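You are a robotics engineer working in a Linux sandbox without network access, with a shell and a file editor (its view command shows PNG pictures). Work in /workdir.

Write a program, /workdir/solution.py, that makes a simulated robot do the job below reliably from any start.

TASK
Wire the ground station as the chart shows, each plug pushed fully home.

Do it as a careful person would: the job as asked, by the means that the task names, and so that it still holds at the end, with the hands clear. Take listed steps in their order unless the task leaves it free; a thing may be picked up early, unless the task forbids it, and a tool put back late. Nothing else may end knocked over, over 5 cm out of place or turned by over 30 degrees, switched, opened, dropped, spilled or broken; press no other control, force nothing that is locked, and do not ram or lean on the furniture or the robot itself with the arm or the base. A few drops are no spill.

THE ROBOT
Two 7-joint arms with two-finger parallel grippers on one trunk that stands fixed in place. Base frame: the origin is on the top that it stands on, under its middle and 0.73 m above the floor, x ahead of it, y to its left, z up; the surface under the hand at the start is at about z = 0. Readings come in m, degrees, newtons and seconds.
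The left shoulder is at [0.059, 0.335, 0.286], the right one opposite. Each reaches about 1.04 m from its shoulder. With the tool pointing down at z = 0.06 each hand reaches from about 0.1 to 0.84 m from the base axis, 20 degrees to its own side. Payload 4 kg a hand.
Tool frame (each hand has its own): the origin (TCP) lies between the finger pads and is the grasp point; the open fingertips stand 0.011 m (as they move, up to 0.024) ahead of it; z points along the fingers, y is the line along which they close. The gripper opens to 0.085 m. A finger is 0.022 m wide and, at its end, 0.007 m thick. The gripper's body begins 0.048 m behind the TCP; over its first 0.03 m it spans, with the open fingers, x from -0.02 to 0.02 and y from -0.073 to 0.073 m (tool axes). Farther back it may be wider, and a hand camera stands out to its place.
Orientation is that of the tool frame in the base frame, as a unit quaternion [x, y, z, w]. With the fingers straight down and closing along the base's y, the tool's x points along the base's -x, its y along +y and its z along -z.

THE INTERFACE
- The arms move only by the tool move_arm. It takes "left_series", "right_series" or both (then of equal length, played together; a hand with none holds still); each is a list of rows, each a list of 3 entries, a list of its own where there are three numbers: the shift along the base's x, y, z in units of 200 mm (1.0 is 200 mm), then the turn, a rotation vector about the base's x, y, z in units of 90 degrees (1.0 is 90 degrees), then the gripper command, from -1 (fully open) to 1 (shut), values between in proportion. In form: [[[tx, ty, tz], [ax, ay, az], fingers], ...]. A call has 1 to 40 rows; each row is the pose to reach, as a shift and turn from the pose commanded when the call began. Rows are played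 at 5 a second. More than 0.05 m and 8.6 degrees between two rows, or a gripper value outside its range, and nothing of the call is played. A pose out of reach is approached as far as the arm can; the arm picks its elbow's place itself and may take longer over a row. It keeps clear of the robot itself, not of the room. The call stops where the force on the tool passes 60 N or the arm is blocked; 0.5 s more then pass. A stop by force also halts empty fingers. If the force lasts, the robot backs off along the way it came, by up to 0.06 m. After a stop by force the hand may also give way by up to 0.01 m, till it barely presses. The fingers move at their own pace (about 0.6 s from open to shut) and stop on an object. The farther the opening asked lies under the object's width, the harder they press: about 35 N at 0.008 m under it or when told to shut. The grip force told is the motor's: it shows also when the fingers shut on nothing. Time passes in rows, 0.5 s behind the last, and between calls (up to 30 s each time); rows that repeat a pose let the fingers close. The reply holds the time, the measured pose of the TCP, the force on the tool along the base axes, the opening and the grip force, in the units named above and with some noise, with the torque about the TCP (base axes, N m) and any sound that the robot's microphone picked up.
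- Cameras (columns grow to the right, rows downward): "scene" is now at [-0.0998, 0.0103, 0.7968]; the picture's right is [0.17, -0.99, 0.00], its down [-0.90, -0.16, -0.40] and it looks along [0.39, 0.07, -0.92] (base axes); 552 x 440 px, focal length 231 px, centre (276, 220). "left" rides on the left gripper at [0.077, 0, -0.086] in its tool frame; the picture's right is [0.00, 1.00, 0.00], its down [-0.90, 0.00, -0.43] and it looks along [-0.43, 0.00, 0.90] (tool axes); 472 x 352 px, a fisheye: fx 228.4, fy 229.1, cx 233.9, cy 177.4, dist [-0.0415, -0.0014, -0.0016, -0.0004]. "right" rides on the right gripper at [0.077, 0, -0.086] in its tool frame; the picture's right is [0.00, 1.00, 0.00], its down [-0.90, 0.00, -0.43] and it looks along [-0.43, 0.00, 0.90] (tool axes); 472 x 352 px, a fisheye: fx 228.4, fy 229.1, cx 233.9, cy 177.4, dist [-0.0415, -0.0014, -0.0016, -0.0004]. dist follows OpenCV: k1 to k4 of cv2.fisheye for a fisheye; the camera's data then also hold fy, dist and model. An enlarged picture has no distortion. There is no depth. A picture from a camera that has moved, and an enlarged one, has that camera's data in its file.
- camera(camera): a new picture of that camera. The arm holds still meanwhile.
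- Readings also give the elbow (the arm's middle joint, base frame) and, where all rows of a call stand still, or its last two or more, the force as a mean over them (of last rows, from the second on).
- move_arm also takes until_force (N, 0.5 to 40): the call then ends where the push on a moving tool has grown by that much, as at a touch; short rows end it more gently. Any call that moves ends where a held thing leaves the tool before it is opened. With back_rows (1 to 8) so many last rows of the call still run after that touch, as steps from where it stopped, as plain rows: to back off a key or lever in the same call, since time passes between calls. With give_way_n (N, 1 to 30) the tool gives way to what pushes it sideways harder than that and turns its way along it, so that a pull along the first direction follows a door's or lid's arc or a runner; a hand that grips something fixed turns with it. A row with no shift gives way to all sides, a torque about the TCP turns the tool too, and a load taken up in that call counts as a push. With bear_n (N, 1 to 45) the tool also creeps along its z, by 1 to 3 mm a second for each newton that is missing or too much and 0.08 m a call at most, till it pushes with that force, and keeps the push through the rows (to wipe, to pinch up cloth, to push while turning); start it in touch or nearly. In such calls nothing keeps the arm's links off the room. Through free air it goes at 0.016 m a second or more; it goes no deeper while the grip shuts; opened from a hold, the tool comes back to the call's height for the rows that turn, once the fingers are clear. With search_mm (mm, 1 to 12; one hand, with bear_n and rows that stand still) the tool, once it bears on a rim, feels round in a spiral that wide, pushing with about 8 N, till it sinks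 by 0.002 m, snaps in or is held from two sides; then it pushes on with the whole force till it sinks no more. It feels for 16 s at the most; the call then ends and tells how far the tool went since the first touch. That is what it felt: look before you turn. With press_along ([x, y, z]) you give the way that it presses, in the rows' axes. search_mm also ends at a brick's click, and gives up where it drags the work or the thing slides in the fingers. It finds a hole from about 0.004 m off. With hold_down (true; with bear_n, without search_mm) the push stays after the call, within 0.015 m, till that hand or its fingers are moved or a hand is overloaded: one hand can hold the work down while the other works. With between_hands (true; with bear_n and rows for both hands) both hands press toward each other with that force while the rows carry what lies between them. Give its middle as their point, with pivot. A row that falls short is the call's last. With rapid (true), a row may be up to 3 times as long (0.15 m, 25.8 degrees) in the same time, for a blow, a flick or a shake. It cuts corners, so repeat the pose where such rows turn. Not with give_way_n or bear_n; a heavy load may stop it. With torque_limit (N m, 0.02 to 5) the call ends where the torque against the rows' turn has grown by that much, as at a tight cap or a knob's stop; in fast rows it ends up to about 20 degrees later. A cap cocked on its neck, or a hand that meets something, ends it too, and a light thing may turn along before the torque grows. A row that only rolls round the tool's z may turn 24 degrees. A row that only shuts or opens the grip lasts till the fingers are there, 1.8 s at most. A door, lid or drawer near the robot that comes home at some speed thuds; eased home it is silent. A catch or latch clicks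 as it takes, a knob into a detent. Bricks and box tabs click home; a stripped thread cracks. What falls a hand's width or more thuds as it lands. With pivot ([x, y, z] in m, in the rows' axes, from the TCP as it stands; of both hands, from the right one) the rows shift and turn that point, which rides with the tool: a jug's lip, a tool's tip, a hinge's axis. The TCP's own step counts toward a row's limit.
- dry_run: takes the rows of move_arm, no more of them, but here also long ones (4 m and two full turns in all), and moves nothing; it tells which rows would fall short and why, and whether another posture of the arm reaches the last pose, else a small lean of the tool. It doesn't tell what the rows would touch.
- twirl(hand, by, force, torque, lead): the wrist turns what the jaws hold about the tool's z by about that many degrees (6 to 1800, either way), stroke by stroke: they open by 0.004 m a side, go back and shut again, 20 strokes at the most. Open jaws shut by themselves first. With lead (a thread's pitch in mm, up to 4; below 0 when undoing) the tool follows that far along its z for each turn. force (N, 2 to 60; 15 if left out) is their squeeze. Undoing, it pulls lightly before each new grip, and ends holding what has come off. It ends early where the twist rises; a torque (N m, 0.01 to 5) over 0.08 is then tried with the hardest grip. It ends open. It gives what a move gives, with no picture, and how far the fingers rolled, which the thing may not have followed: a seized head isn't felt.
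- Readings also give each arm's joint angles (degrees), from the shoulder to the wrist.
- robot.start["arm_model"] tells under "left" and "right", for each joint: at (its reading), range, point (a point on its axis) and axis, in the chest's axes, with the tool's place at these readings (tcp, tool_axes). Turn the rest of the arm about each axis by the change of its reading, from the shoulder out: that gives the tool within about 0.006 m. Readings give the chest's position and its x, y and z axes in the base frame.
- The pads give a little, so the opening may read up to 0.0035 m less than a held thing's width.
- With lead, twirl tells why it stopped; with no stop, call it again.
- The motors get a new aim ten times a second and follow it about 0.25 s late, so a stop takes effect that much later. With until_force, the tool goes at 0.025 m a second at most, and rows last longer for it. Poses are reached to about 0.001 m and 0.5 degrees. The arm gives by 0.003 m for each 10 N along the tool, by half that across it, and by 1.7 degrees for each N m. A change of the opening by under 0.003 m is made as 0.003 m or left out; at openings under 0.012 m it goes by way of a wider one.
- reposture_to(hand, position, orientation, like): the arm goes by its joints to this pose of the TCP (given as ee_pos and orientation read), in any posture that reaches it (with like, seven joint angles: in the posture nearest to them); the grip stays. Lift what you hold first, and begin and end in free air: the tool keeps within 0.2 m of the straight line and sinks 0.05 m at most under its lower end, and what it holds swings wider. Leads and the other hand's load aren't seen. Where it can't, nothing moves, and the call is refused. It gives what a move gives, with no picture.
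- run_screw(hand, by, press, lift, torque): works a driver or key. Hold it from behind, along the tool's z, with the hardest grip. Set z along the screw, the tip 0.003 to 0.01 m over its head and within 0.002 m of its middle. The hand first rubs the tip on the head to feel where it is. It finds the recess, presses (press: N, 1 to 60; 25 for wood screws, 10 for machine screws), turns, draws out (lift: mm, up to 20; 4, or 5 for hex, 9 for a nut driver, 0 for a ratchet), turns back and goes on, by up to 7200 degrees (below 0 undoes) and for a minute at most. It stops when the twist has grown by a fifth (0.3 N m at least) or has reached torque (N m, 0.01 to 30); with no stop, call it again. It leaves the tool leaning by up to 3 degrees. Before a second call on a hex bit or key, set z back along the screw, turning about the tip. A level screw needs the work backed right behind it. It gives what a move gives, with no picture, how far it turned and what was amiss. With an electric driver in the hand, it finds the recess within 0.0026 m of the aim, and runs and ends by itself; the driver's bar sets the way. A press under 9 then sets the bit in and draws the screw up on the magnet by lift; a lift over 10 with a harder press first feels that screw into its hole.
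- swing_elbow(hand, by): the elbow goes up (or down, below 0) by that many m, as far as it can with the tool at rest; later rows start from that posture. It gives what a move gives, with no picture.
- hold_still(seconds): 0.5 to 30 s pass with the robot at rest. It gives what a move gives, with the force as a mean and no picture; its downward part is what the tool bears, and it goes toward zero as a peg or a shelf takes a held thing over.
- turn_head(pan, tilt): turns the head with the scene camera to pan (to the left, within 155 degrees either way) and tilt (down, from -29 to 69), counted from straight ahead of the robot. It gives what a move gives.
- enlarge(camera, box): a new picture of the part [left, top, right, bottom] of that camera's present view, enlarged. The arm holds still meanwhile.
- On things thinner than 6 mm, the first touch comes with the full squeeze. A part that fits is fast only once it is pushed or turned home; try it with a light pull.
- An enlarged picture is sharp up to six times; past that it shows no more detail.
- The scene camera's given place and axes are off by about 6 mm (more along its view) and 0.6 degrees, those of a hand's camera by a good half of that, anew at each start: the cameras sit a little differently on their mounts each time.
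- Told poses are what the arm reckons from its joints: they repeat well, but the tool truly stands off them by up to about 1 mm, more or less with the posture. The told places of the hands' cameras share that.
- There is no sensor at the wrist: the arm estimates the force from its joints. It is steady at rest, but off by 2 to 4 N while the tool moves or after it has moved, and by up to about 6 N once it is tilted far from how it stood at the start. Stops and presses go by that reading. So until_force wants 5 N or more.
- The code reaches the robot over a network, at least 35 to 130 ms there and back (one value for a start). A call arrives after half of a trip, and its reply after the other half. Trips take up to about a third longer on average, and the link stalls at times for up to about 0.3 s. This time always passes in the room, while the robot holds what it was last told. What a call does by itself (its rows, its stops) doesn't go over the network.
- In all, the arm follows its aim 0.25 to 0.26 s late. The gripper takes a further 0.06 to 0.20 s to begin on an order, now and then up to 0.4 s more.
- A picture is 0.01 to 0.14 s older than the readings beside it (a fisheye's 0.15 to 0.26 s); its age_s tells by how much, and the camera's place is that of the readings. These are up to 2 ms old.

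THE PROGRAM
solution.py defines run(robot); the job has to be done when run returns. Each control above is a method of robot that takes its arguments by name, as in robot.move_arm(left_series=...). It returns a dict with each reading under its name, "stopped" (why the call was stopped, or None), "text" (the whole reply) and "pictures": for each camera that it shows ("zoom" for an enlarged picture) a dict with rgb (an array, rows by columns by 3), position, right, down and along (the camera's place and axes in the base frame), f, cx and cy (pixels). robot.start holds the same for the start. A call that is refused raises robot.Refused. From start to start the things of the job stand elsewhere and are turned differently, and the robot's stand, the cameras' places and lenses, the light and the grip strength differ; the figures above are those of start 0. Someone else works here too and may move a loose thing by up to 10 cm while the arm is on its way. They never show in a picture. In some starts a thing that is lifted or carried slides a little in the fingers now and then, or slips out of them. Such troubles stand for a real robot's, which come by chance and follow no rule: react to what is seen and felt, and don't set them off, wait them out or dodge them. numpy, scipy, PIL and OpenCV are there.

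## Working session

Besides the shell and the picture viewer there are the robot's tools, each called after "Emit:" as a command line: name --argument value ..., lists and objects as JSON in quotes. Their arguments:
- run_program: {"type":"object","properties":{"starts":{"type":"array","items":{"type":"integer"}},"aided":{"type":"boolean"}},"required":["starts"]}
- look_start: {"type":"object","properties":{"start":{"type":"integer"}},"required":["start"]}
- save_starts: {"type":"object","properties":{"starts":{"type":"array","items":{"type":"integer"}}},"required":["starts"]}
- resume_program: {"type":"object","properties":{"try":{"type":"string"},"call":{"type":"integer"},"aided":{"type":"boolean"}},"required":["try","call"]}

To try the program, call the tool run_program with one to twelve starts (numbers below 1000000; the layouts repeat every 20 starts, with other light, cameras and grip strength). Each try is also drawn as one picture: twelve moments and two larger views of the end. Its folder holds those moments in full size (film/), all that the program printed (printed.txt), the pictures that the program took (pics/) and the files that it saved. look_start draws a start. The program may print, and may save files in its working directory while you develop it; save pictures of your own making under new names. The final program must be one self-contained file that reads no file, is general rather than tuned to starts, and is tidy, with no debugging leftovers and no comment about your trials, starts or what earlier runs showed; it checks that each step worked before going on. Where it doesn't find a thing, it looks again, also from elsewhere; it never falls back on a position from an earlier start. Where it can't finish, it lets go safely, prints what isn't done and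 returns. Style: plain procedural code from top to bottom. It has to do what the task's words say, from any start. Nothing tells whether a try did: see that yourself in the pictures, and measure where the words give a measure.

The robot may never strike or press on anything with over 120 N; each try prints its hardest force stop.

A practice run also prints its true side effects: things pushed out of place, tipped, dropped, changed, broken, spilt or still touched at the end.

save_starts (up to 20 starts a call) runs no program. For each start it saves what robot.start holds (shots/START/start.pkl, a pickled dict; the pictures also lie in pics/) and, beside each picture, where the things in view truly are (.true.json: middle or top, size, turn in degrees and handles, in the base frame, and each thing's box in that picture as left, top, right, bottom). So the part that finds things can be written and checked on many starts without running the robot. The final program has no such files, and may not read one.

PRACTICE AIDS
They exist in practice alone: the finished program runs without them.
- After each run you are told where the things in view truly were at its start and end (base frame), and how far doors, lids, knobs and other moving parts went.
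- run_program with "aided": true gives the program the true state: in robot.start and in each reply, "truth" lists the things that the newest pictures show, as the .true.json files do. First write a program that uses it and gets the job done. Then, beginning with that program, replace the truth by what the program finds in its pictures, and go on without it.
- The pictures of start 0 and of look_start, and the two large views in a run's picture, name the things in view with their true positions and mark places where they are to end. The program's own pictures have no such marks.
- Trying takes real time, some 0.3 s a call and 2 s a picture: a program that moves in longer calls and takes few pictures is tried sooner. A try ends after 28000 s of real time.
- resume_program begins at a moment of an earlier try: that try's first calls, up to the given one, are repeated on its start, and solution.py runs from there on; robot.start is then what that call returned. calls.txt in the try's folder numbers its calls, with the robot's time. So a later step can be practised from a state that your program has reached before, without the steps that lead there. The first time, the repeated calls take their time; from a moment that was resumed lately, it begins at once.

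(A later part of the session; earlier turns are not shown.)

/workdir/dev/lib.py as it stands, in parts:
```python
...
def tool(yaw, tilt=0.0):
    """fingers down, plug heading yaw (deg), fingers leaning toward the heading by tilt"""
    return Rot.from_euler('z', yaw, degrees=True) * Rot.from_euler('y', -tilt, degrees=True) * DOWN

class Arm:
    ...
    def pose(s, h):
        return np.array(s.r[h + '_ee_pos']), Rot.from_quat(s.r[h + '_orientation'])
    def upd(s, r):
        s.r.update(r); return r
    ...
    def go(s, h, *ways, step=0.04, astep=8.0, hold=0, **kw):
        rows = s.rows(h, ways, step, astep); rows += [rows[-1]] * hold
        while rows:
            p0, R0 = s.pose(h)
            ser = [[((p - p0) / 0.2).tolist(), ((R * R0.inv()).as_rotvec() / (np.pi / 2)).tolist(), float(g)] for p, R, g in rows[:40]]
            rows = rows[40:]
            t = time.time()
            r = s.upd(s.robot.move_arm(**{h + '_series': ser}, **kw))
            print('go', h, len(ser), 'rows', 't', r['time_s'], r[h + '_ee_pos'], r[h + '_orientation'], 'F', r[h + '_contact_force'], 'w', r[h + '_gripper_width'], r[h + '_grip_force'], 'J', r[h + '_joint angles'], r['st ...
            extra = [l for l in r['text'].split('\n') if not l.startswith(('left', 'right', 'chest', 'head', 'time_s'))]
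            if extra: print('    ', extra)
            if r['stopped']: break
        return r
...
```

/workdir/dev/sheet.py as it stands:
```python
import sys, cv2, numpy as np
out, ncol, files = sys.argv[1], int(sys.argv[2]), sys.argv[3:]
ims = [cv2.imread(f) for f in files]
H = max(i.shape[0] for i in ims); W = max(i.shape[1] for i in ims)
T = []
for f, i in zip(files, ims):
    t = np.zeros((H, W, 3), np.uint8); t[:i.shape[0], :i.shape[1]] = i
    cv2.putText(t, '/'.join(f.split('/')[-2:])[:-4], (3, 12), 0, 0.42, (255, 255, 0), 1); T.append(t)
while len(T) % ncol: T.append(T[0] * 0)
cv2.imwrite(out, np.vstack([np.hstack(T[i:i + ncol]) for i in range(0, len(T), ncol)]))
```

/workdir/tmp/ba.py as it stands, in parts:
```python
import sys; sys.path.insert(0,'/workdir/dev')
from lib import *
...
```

```bash
cd /workdir; mkdir -p survey; for s in $(seq 0 19); do ln -sfn $(ls -d /workdir/runs/00[78]_start$s) survey/$s; done
python3 - <<'EOF'
import cv2,numpy as np
ims=[cv2.resize(cv2.imread(f'survey/{s}/chart0.png'),(368,293),interpolation=cv2.INTER_AREA) for s in range(20)]
cv2.imwrite('tmp/a.png',np.vstack([np.hstack(ims[i:i+5]) for i in range(0,20,5)]))
EOF
```

```text
(no output)
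```

View /workdir/tmp/a.png

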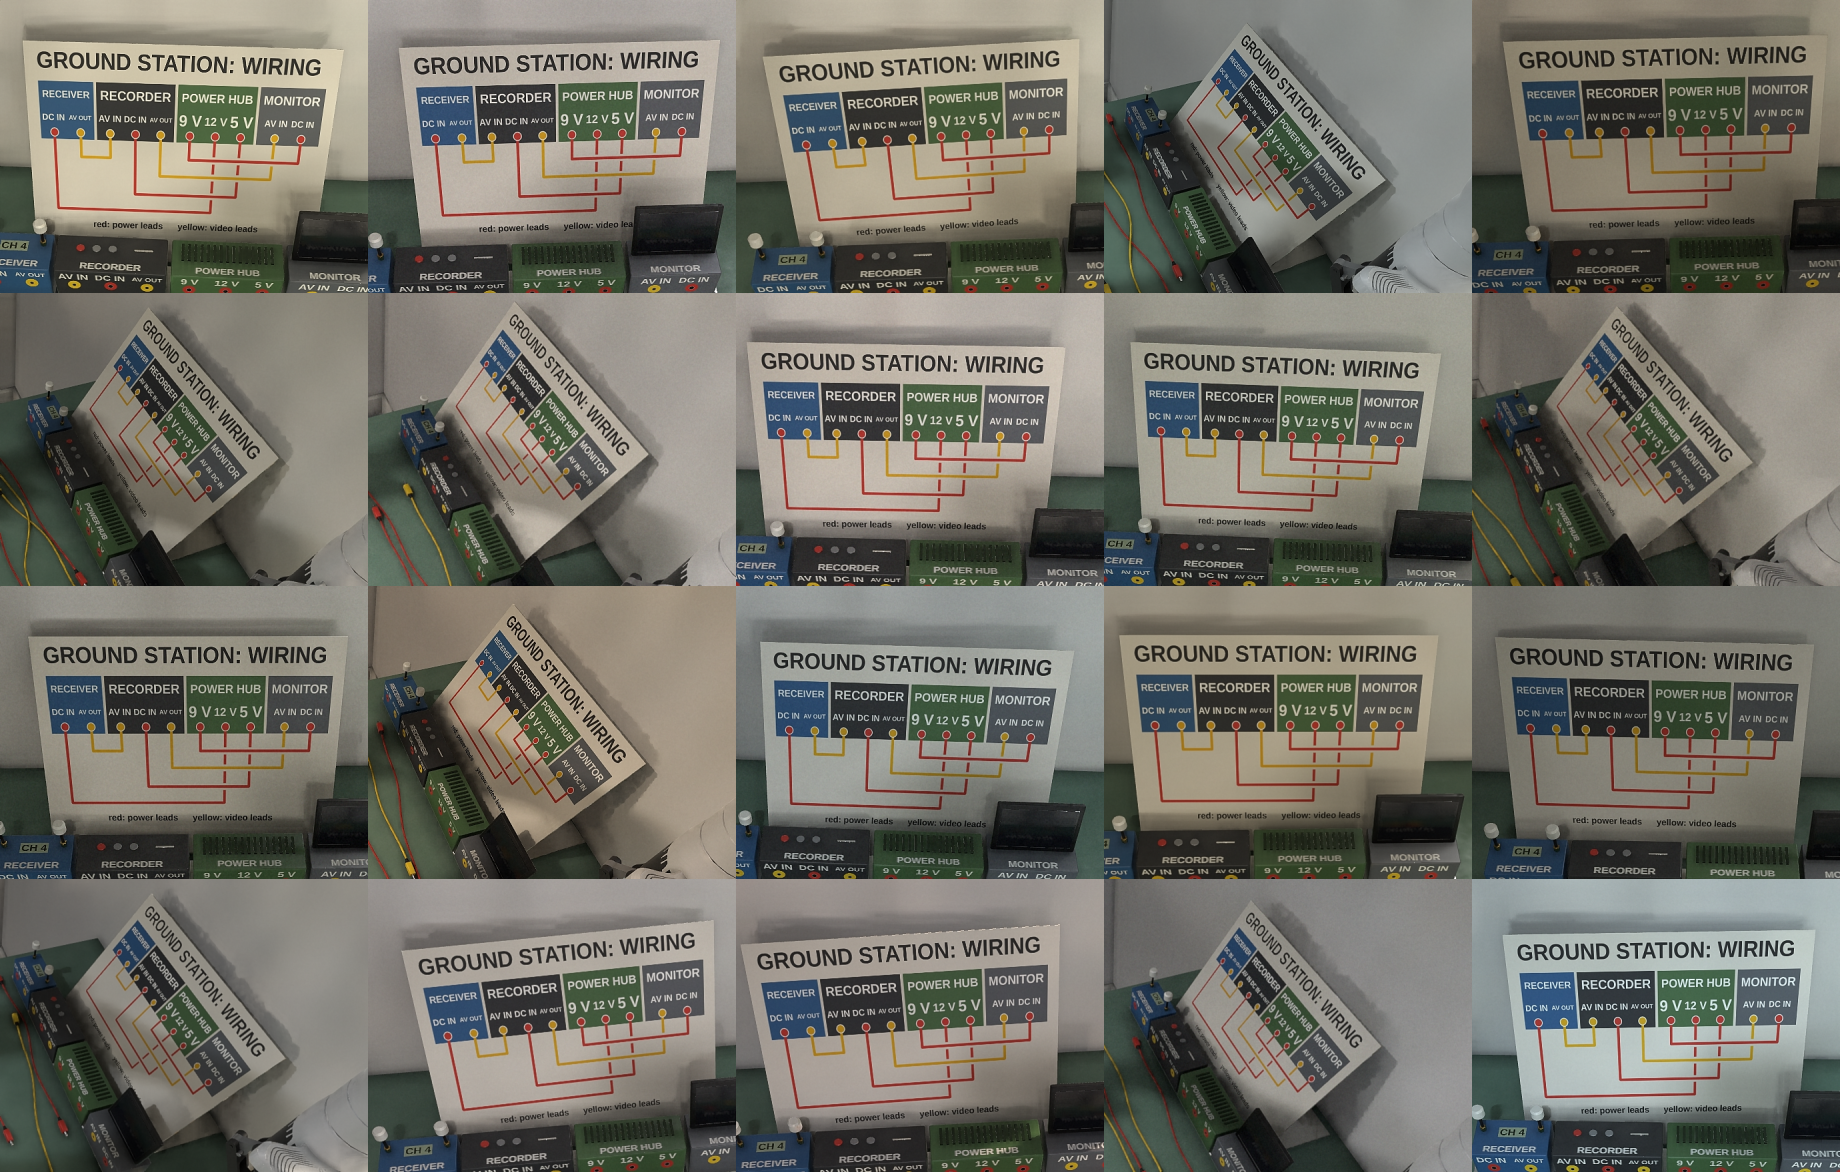

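```bash
cd /workdir; cat > dev/p1_basic.py <<'EOF'
"""Wires the ground station as its chart shows.

Each lead is taken by one plug after the other. The head camera finds the station, reads the chart and
follows the cords; the hand cameras do the fine work at the plugs and at the sockets.
"""
import itertools

import cv2
import numpy as np
from scipy import ndimage
from scipy.optimize import least_squares, minimize
from scipy.spatial import cKDTree
from scipy.spatial.transform import Rotation

RED, YELLOW = 0, 1
COLOUR_NAMES = ('power', 'video')
HANDS = ('left', 'right')
UP = np.array([0.0, 0.0, 1.0])

# The station's own measures in metres. Its frame: u into the socket faces, v to the left, z up.
SOCKET_V = 0.246 - np.array([0, 0.052, 0.112, 0.164, 0.216, 0.276, 0.328, 0.380, 0.440, 0.492])
SOCKET_COLOURS = (RED, YELLOW, YELLOW, RED, YELLOW, RED, RED, RED, YELLOW, RED)
SOCKET_Z = 0.042
RING_RADIUS = 0.009


# ---------------------------------------------------------------- geometry

def heading_vector(angle):
    return np.array([np.cos(angle), np.sin(angle), 0.0])


def wrap(angle):
    return (angle + np.pi) % (2 * np.pi) - np.pi


def unit(vector):
    return vector / (np.linalg.norm(vector, axis=-1, keepdims=True) + 1e-12)


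def to_base(station, u, v, z=0.0):
    """Station coordinates as a point of the base frame."""
    u, v, z = (np.asarray(a, float)[..., None] for a in np.broadcast_arrays(u, v, z))
    return station['origin'] + u * heading_vector(station['yaw']) + v * heading_vector(station['yaw'] + np.pi / 2) + z * UP


def to_station(station, points):
    """The u and v of base frame points."""
    shift = np.asarray(points)[..., :2] - station['origin'][:2]
    return np.stack([shift @ heading_vector(station['yaw'] + turn)[:2] for turn in (0, np.pi / 2)], -1)


def project(picture, points):
    """Pixel places of base frame points."""
    d = np.asarray(points, float) - picture['position']
    x, y, z = d @ picture['right'], d @ picture['down'], d @ picture['along']
    if picture.get('model') == 'fisheye':
        r = np.hypot(x, y) + 1e-12
        theta = np.arctan2(r, z)
        scale = theta * (1 + sum(k * theta ** (2 * i + 2) for i, k in enumerate(picture['dist']))) / r
    else:
        scale = 1 / np.maximum(z, 1e-6)
    return np.stack([picture['cx'] + picture['f'] * x * scale,
                     picture['cy'] + picture.get('fy', picture['f']) * y * scale], -1) - 0.5


def back_project(picture, pixels, point, normal):
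    """Where the rays of an undistorted picture's pixels meet a plane."""
    pixels = np.asarray(pixels, float) + 0.5
    rays = ((pixels[..., :1] - picture['cx']) / picture['f'] * picture['right']
            + (pixels[..., 1:] - picture['cy']) / picture.get('fy', picture['f']) * picture['down'] + picture['along'])
    return picture['position'] + rays * (((point - picture['position']) @ normal) / (rays @ normal))[..., None]


def resample(pictures, points):
    """The colours that the pictures show at a grid of points, and where any picture shows them."""
    out = np.zeros(points.shape, np.float32)
    best = np.zeros(points.shape[:2], np.float32)
    for picture in pictures:
        px = project(picture, points).astype(np.float32)
        height, width = picture['rgb'].shape[:2]
        inset = np.minimum(np.minimum(px[..., 0], width - 1 - px[..., 0]), np.minimum(px[..., 1], height - 1 - px[..., 1]))
        take = inset > best
        out[take] = cv2.remap(picture['rgb'].astype(np.float32), px[..., 0], px[..., 1], cv2.INTER_LINEAR)[take]
        best = np.maximum(best, inset)
    return out, best > 0


def ramp(value, low, high):
    return np.clip((value - low) / (high - low), 0, 1)


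def colour_maps(rgb):
    """How red and how yellow each pixel is, from 0 to 1."""
    r, g, b = (rgb[..., i].astype(np.float32) for i in range(3))
    warm = (r - g) / (r + g + 12)
    golden = (g - b) / (g + b + 12)
    red = ramp(warm, 0.10, 0.36) * (1 - ramp(golden, 0.25, 0.45) * (1 - ramp(warm, 0.25, 0.4)))
    yellow = ramp(golden, 0.22, 0.48) * ramp(warm, -0.07, 0.02) * (1 - ramp(warm, 0.25, 0.4))
    return np.stack([red, yellow]).astype(np.float32)


# ---------------------------------------------------------------- the station in the head camera

def ring_spots(pictures, height):
    """Base frame places and colours of small red and yellow spots, taken to lie at that height."""
    spots = []
    for picture in pictures:
        maps = colour_maps(picture['rgb'])
        for colour in (RED, YELLOW):
            mask = ndimage.binary_fill_holes(maps[colour] > 0.5).astype(np.uint8)
            mask = cv2.morphologyEx(mask, cv2.MORPH_CLOSE, np.ones((2, 2), np.uint8))
            _, _, stats, centres = cv2.connectedComponentsWithStats(mask)
            for (_, _, w, h, area), centre in zip(stats[1:], centres[1:]):
                point = back_project(picture, centre, height * UP, UP)
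                pixel = (point - picture['position']) @ picture['along'] / picture['f']
                if 3e-5 < area * pixel ** 2 < 3.2e-4 and max(w, h) * pixel < 0.026:
                    spots.append((point[0], point[1], colour))
    return np.array(spots).reshape(-1, 3)


def fit_station(points, sockets):
    """The station frame that puts those sockets nearest to the points."""
    v = SOCKET_V[sockets]
    slope, middle = np.polyfit(v, np.asarray(points)[:, :2], 1)
    left = unit(slope)
    origin = np.mean(np.asarray(points)[:, :2] - v[:, None] * left, 0)
    return {'origin': np.append(origin, 0.0), 'yaw': np.arctan2(left[1], left[0]) - np.pi / 2}


def find_station(pictures):
    """Matches the row of socket rings. Gives the station frame, or None."""
    spots = ring_spots(pictures, SOCKET_Z)
    colours = np.array(SOCKET_COLOURS)
    best, best_score = None, 5.0
    for a, b in itertools.permutations(spots, 2):
        gap = np.linalg.norm(a[:2] - b[:2])
        for i, j in itertools.combinations(range(len(colours)), 2):
            span = SOCKET_V[i] - SOCKET_V[j]
            if j < i + 4 or (colours[i], colours[j]) != (a[2], b[2]) or abs(gap - span) > 0.03 * span:
                continue
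            places = a[:2] + (b[:2] - a[:2]) * ((SOCKET_V[i] - SOCKET_V) / span)[:, None]
            miss = np.linalg.norm(places[:, None] - spots[:, :2], axis=2) + (colours[:, None] != spots[:, 2])
            score = np.sum(1 - ramp(miss.min(1), 0.001, 0.007))
            seen = np.flatnonzero(miss.min(1) < 0.005)
            if score > best_score:
                station = fit_station(spots[miss.argmin(1)[seen]], seen)
                if station['origin'] @ heading_vector(station['yaw']) > 0:
                    best, best_score = dict(station, seen=seen, points=spots[miss.argmin(1)[seen], :2]), score
    return best
EOF
cat > dev/t1.py <<'EOF'
import sys, glob, pickle, json, time; sys.path.insert(0,'/workdir/dev')
from p1_basic import *
def load(s,pat): return [pickle.load(open(f,'rb')) for f in sorted(glob.glob(f'/workdir/survey/{s}/{pat}*.pkl'))]
if __name__=='__main__':
    ims=[]
    for s in range(20):
        t=time.time(); st=find_station(load(s,'find')); t=time.time()-t
        st2=find_station(load(s,'table'))
        T=json.load(open(f'shots/{s}/pics/000_scene.true.json'))['things']
        pl=to_station(st2,np.array([t['centre'] for t in T if 'plug' in t['name']]))
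        ch=[to_station(st2,t['centre']).round(3) for t in T if 'chart' in t['name']]
        print(s,st['origin'].round(3)[:2],np.degrees(st['yaw']).round(1),len(st['seen']),len(st2['seen']),np.linalg.norm(st['origin']-st2['origin']).round(4),'%.2fs'%t,ch,np.sort(pl[:,0])[::-1][:4].round(3))
        U,V=np.meshgrid(np.arange(0.06,-0.34,-0.001),np.arange(0.42,-0.44,-0.001),indexing='ij')
        im,ok=resample(load(s,'table'),to_base(st2,U,V,0.003))
        im=np.clip(im*110/np.median(im[...,1]),0,255).astype(np.uint8)[...,::-1].copy()
        cv2.putText(im,str(s),(5,25),0,0.8,(255,255,255),2); ims.append(im)
    for k in range(2): cv2.imwrite(f'tmp/m{k}.png',np.vstack([np.hstack(ims[i:i+2]) for i in range(k*10,k*10+10,2)]))
EOF
python3 dev/t1.py
```

```text
0 [0.474 0.015] -0.3 8 8 0.0013 0.06s [array([ 0.168, -0.007])] [-0.073 -0.112 -0.119 -0.134]
1 [0.473 0.009] -1.1 8 8 0.0027 0.04s [array([ 0.175, -0.072])] [-0.037 -0.072 -0.098 -0.127]
2 [0.471 0.017] -0.5 8 8 0.0029 0.06s [array([0.174, 0.016])] [-0.028 -0.03  -0.031 -0.045]
3 [0.439 0.129] -45.0 7 8 0.0011 0.07s [array([0.176, 0.02 ])] [-0.028 -0.036 -0.073 -0.101]
4 [0.482 0.005] -0.8 8 8 0.0009 0.05s [array([0.165, 0.002])] [-0.042 -0.079 -0.098 -0.108]
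5 [0.491 0.165] -45.2 7 8 0.0037 0.06s [array([0.174, 0.027])] [-0.027 -0.049 -0.122 -0.123]
6 [0.46  0.136] -44.9 7 9 0.0015 0.06s [array([0.175, 0.077])] [-0.045 -0.049 -0.073 -0.12 ]
7 [0.465 0.028] 0.3 8 8 0.002 0.05s [array([ 0.179, -0.009])] [-0.018 -0.026 -0.044 -0.048]
8 [0.471 0.017] -0.7 8 8 0.0025 0.06s [array([ 0.174, -0.008])] [-0.043 -0.093 -0.101 -0.128]
9 [0.453 0.137] -44.5 7 8 0.0021 0.08s [array([0.175, 0.026])] [-0.025 -0.027 -0.039 -0.118]
10 [0.468 0.008] -0.5 8 8 0.0009 0.05s [array([0.182, 0.006])] [-0.025 -0.029 -0.043 -0.068]
11 [0.477 0.175] -44.7 7 8 0.0029 0.06s [array([ 0.182, -0.004])] [-0.025 -0.082 -0.085 -0.088]
12 [0.457 0.01 ] 0.4 8 8 0.0011 0.08s [array([ 0.178, -0.049])] [-0.029 -0.047 -0.079 -0.086]
13 [0.466 0.026] -0.4 9 8 0.0053 0.05s [array([ 0.175, -0.057])] [-0.029 -0.057 -0.099 -0.103]
14 [0.46  0.011] -0.2 8 8 0.0016 0.05s [array([0.195, 0.046])] [-0.007 -0.017 -0.093 -0.102]
15 [0.488 0.166] -45.2 7 8 0.0027 0.08s [array([ 0.172, -0.046])] [-0.039 -0.04  -0.04  -0.104]
16 [0.468 0.006] 0.3 8 8 0.0021 0.06s [array([ 0.177, -0.007])] [-0.015 -0.021 -0.049 -0.049]
17 [0.465 0.006] 0.4 8 8 0.0036 0.05s [] [-0.025 -0.04  -0.074 -0.113]
18 [0.548 0.167] -45.1 7 8 0.0001 0.07s [array([0.168, 0.016])] [-0.022 -0.045 -0.096 -0.102]
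19 [0.47  0.008] 0.3 8 8 0.0005 0.07s [array([0.174, 0.013])] [-0.022 -0.029 -0.036 -0.052]
```

View /workdir/tmp/m0.png

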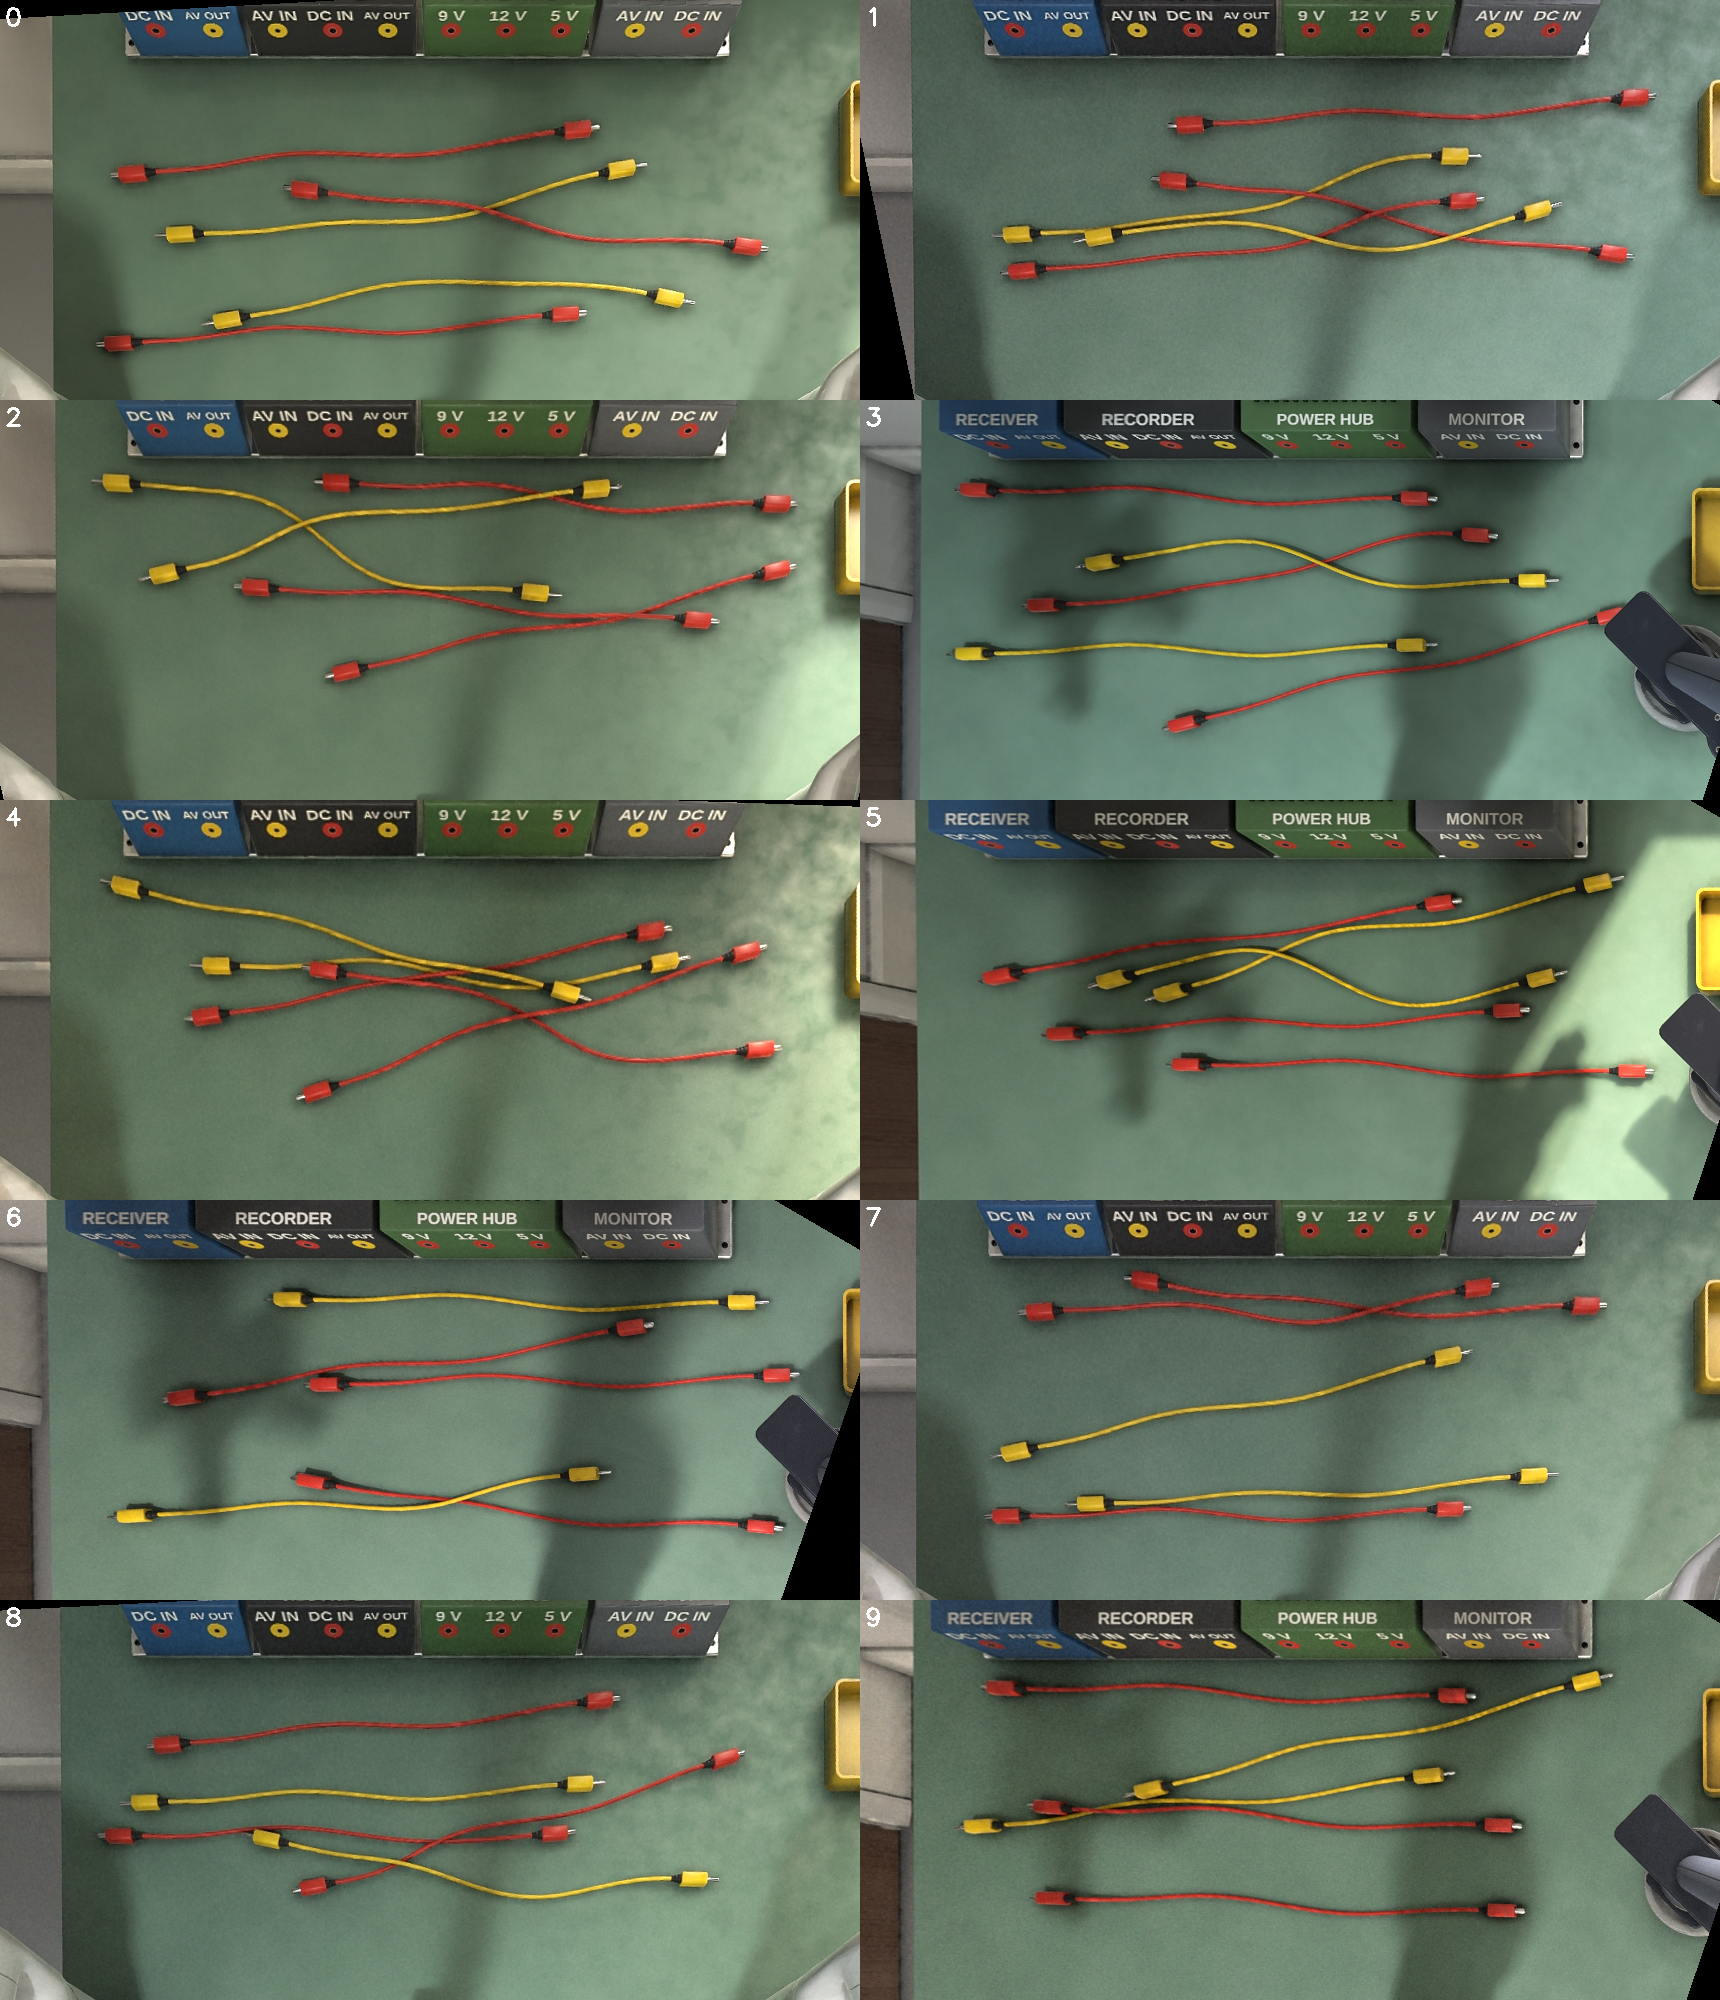

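View /workdir/tmp/m1.png

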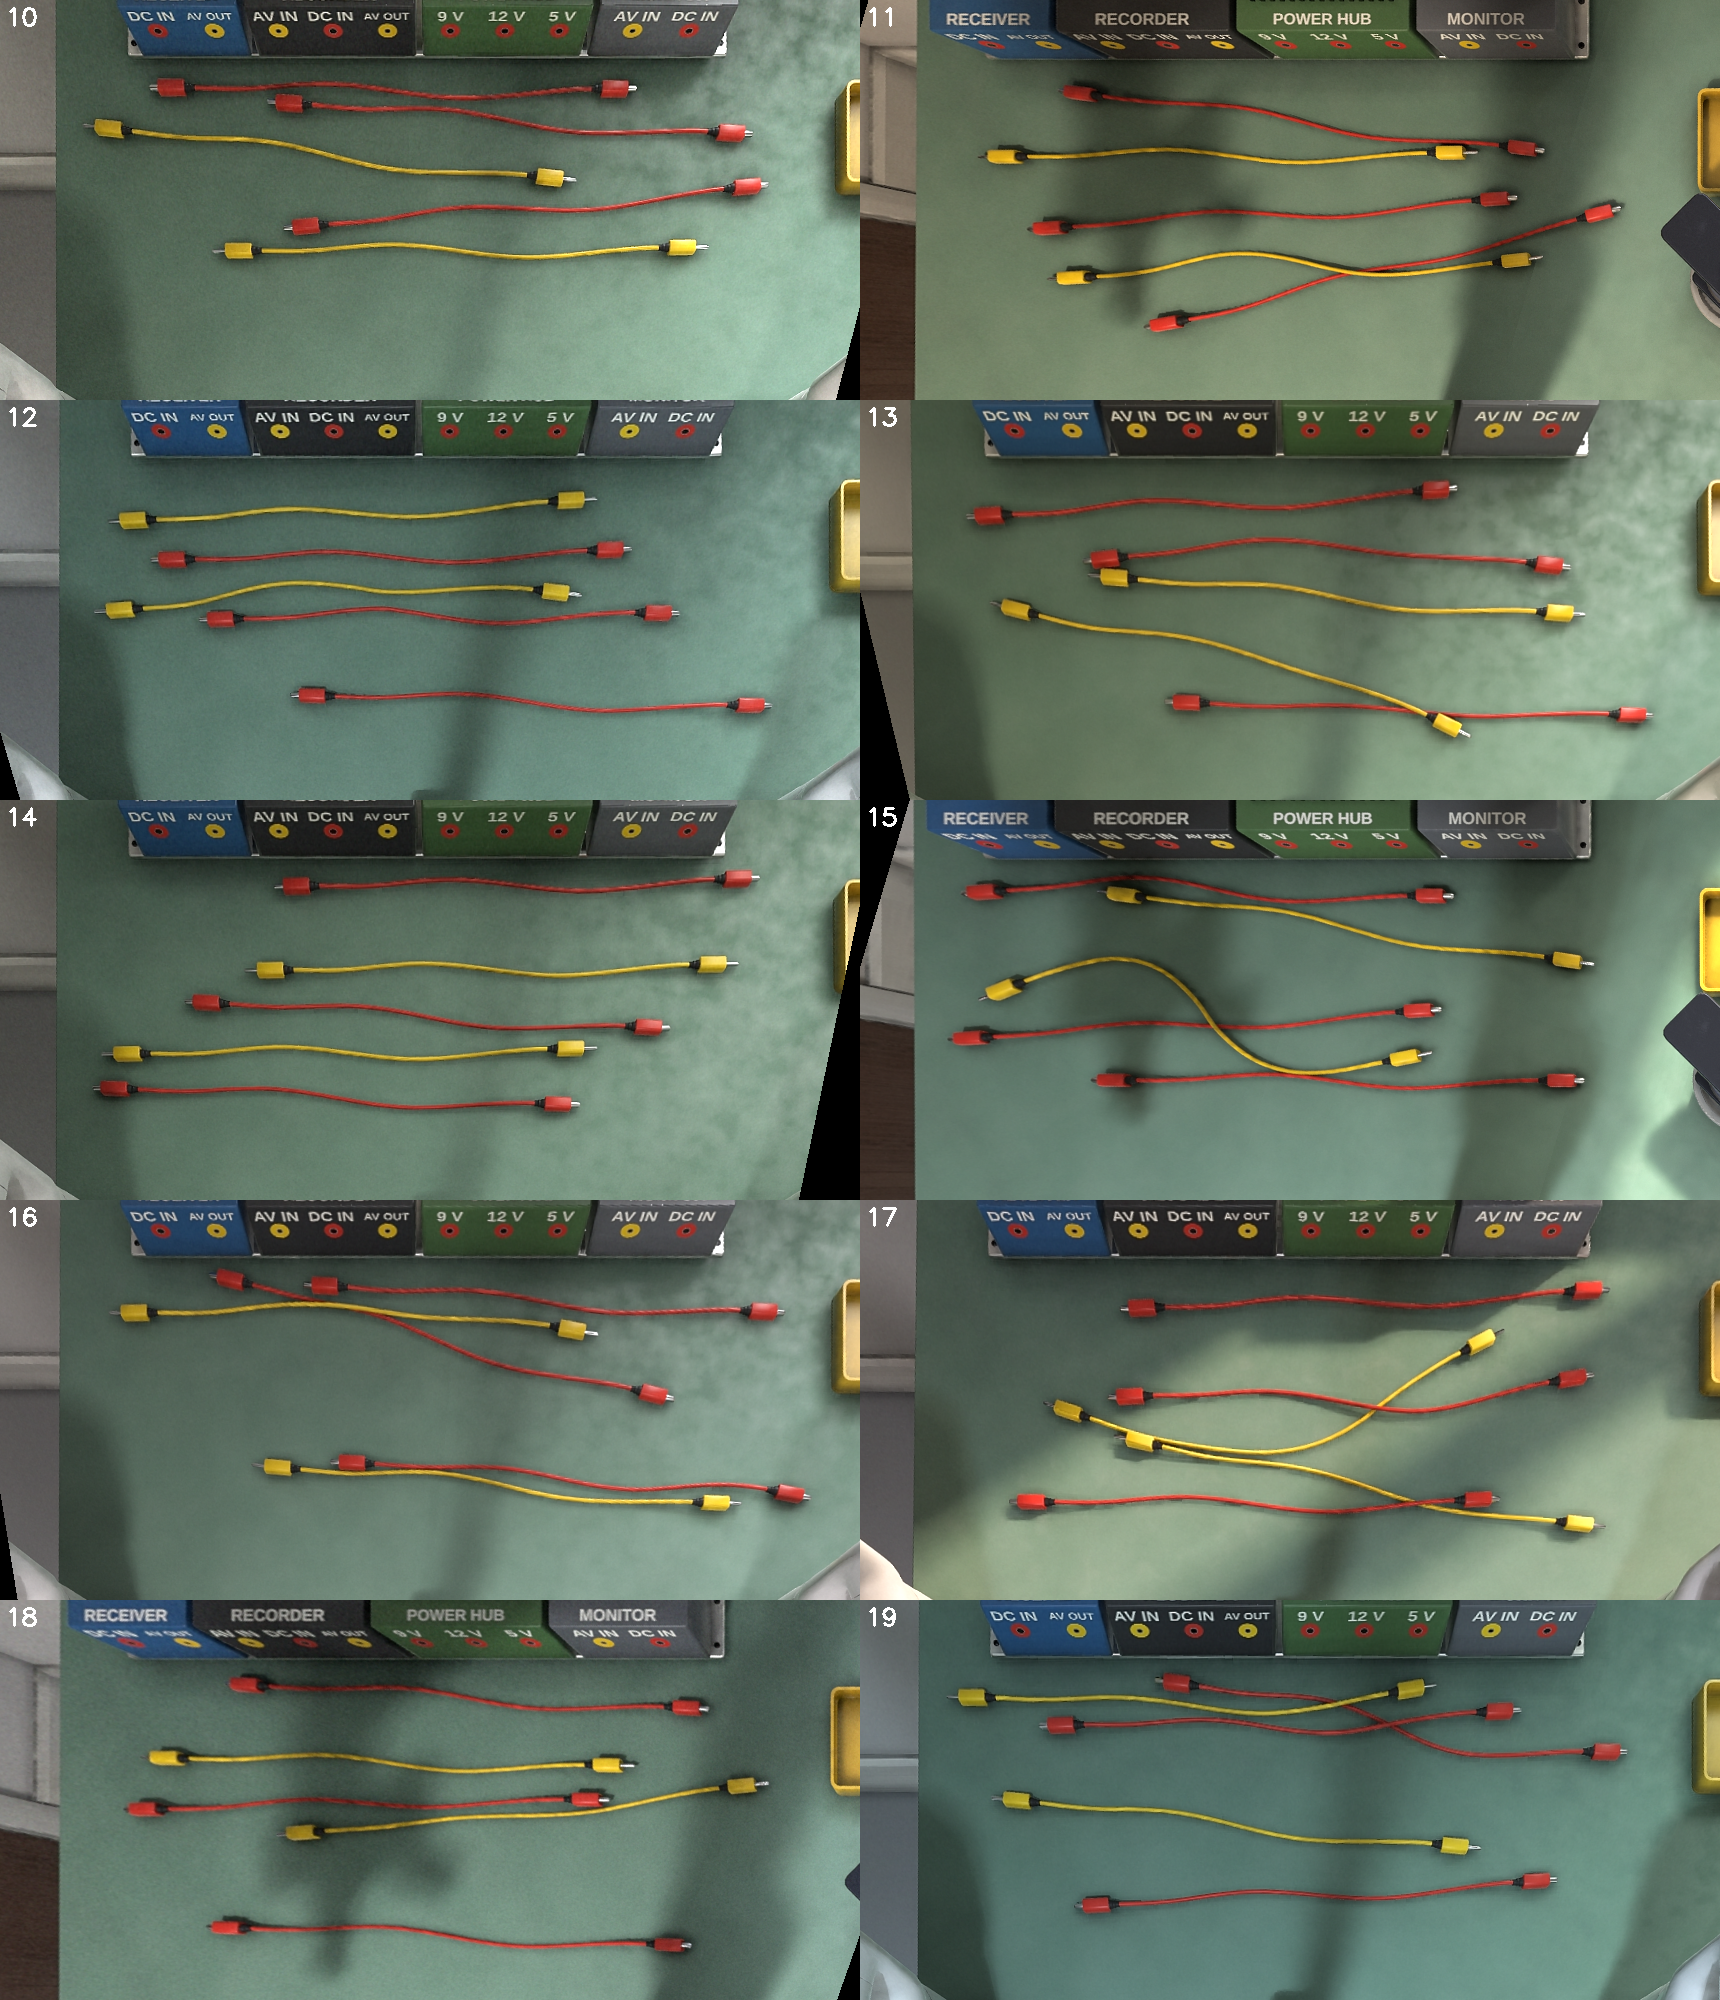

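```bash
cd /workdir; cat > tmp/t.py <<'EOF'
import sys; sys.path.insert(0,'/workdir/dev')
from t1 import *
np.set_printoptions(precision=4,suppress=True,linewidth=170)
for s in [0,1,3,8,12,18]:
    P=load(s,'table'); st=find_station(P); sp=ring_spots(P,SOCKET_Z); uv=to_station(st,sp)
    k=(abs(uv[:,0])<0.01); print(s,np.sort(0.246-uv[k,1]))
EOF
python3 tmp/t.py
```

```text
0 [-0.0039  0.0508  0.1121  0.1644  0.2168  0.277   0.3293  0.3815  0.4515  0.5057]
1 [-0.0043  0.0504  0.1119  0.1645  0.2169  0.2772  0.3294  0.3296  0.3818  0.4517  0.5058]
3 [0.     0.0003 0.0534 0.1135 0.1648 0.2161 0.271  0.2753 0.3266 0.3781 0.4474 0.5007]
8 [0.0017 0.0547 0.1144 0.1653 0.2162 0.2746 0.3252 0.3759 0.4438 0.4961]
12 [0.0006 0.0539 0.1137 0.1651 0.2162 0.275  0.275  0.3262 0.3772 0.4459 0.4988]
18 [-0.0007 -0.0007  0.0527  0.0527  0.1132  0.1135  0.1646  0.1649  0.2159  0.2758  0.3276  0.379   0.4485  0.5021]
```

```bash
cd /workdir
cat > solution.py <<'EOF'
import sys; sys.path.insert(0, '/workdir/dev')
from lib import *
def G(w): return 1 - 2 * w / 0.085
def wrap(a): return (a + 180) % 360 - 180
def flip(a, robot, h):
    p, R = a.pose(h); J = a.r[h + '_joint angles']
    like = J[:4] + [wrap(J[4] + 180), -J[5], wrap(J[6] + 180)]
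    try:
        r = a.upd(robot.reposture_to(hand=h, position=p.tolist(), orientation=R.as_quat().tolist(), like=like))
        print('flip', h, J, r[h + '_joint angles'], r['time_s'], r['stopped']); return True
    except robot.Refused as e:
        print('refused', J, e); return False
def run(robot):
    a = Arm(robot); sys.stdout = open('log.txt', 'w', buffering=1)
    print(a.r['left_joint angles'], a.r['right_joint angles'])
    turned = a.r['left_ee_pos'][1] > 0.4
    Y = -45 if turned else 0
    if turned: a.go('right', ([0.22, -0.17, 0.28], tool(-20), G(0.012)))
    else: a.go('right', ([0.30, -0.52, 0.26], tool(-40), G(0.012)))
    a.go('left', ([0.35, 0.42, 0.25], tool(40 if not turned else 0), G(0.012)))
    if not flip(a, robot, 'left'):
        a.go('left', ([0.33, 0.40, 0.13], a.pose('left')[1]))
        flip(a, robot, 'left')
    if turned: P = [(0.53, 0.49, 45), (0.61, 0.31, -45), (0.32, 0.06, -135), (0.26, -0.03, -45), (0.15, 0.04, -135), (0.45, 0.15, -45), (0.35, 0.39, 45), (0.42, 0.11, -45)]
    else: P = [(0.35, 0.3, 90), (0.44, 0.26, 0), (0.3, -0.15, -90), (0.44, -0.2, 0), (0.25, 0.1, 90), (0.44, 0.1, 0), (0.3, 0.25, -90), (0.44, 0.2, 0)]
    for x, y, yaw in P:
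        a.go('left', ([x, y, 0.12], tool(yaw)), ([x, y, 0.07], tool(yaw)))
        print('      elbow', a.r['left_elbow'], a.r["left joints allow a turn about the tool's z of"])
    a.go('left', ([0.30, 0.55, 0.26], tool(40)))
    print('      elbow', a.r['left_elbow'])
    p, R = a.pose('left')
    rows = [[((np.array(q) - p) / 0.2).tolist(), ((Q * R.inv()).as_rotvec() / (np.pi / 2)).tolist(), 0] for q, Q in [([0.3, 0.3, 0.1], tool(90)), ([0.19, 0.31, 0.025], tool(90)), ([0.3, 0.2, 0.1], tool(170)), ([0.3, 0.2, 0.1], tool(210)), ([0.45, -0.3, 0.06], tool(0))]]
    r = robot.dry_run(left_series=rows); print(r)
EOF
```

```text
(no output)
```

Emit:
run_program --starts '[0,3]'

```text
start 0: the program ran to its end; ended at 48 s after 13 calls; force stops 0; side effects: none; picture: runs/009_start0/film.png
truly, at the start (base frame, m): power lead middle [0.204, 0.091, 0.003]; power plug middle [0.19, 0.311, 0.006], turned -36.0 degrees; power plug middle [0.218, -0.13, 0.006], turned -29.0 degrees; video lead middle [0.243, -0.014, 0.003]; video plug middle [0.212, 0.207, 0.006], turned 70.0 degrees; video plug middle [0.234, -0.236, 0.006], turned 14.0 degrees; power lead middle [0.312, -0.092, 0.004]; power plug middle [0.341, 0.127, 0.006], turned 29.0 degrees; power plug middle [0.285, -0.311, 0.006], turned -130.0 degrees; video lead middle [0.32, 0.031, 0.003]; video plug middle [0.297, 0.253, 0.006], turned -71.0 degrees; video plug middle [0.362, -0.188, 0.006], turned -39.0 degrees; power lead middle [0.379, 0.077, 0.003]; power plug middle [0.357, 0.298, 0.006], turned -63.0 degrees; power plug middle [0.401, -0.143, 0.006], turned -45.0 degrees; wiring chart middle [0.643, 0.008, 0.133], turned -89.0 degrees
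truly, at the end (base frame, m): power lead middle [0.204, 0.091, 0.003]; power plug middle [0.19, 0.311, 0.006], turned -36.0 degrees; power plug middle [0.218, -0.13, 0.006], turned -29.0 degrees; video lead middle [0.243, -0.014, 0.003]; video plug middle [0.212, 0.207, 0.006], turned 70.0 degrees; video plug middle [0.234, -0.236, 0.006], turned 14.0 degrees; power lead middle [0.312, -0.092, 0.004]; power plug middle [0.341, 0.127, 0.006], turned 29.0 degrees; power plug middle [0.285, -0.311, 0.006], turned -130.0 degrees; video lead middle [0.32, 0.031, 0.003]; video plug middle [0.297, 0.253, 0.006], turned -71.0 degrees; video plug middle [0.362, -0.188, 0.006], turned -39.0 degrees; power lead middle [0.379, 0.077, 0.003]; power plug middle [0.357, 0.298, 0.006], turned -63.0 degrees; power plug middle [0.401, -0.143, 0.006], turned -45.0 degrees; scrap tray middle [0.388, -0.46, 0.012], turned -90.0 degrees

start 3: the program ran to its end; ended at 49 s after 13 calls; force stops 1, the hardest at 64 N; side effects: none; picture: runs/009_start3/film.png
truly, at the start (base frame, m): power lead middle [0.214, 0.198, 0.003]; power plug middle [0.328, 0.388, 0.006], turned -100.0 degrees; power plug middle [0.101, 0.008, 0.006], turned -82.0 degrees; video lead middle [0.375, 0.33, 0.003]; video plug middle [0.53, 0.491, 0.006], turned -128.0 degrees; video plug middle [0.22, 0.169, 0.006], turned -122.0 degrees; power lead middle [0.483, 0.216, 0.003]; power plug middle [0.642, 0.37, 0.006], turned -115.0 degrees; power plug middle [0.323, 0.063, 0.006], turned -97.0 degrees; video lead middle [0.347, 0.181, 0.004]; video plug middle [0.502, 0.334, 0.006], turned -167.0 degrees; video plug middle [0.18, 0.037, 0.006], turned -164.0 degrees; power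 lead middle [0.382, 0.225, 0.003]; power plug middle [0.512, 0.404, 0.006], turned -107.0 degrees; power plug middle [0.254, 0.046, 0.006], turned -90.0 degrees; wiring chart middle [0.578, 0.018, 0.133], turned -133.0 degrees
truly, at the end (base frame, m): power lead middle [0.214, 0.198, 0.003]; power plug middle [0.328, 0.388, 0.006], turned -100.0 degrees; power plug middle [0.101, 0.008, 0.006], turned -82.0 degrees; video lead middle [0.375, 0.33, 0.003]; video plug middle [0.53, 0.491, 0.006], turned -128.0 degrees; video plug middle [0.22, 0.169, 0.006], turned -122.0 degrees; power lead middle [0.483, 0.216, 0.003]; power plug middle [0.642, 0.37, 0.006], turned -115.0 degrees; power plug middle [0.323, 0.063, 0.006], turned -97.0 degrees; video lead middle [0.347, 0.181, 0.004]; video plug middle [0.502, 0.334, 0.006], turned -167.0 degrees; video plug middle [0.18, 0.037, 0.006], turned -164.0 degrees; power lead middle [0.382, 0.225, 0.003]; power plug middle [0.512, 0.404, 0.006], turned -107.0 degrees; power plug middle [0.254, 0.046, 0.006], turned -90.0 degrees; scrap tray middle [0.055, -0.14, 0.012], turned -135.0 degrees
```

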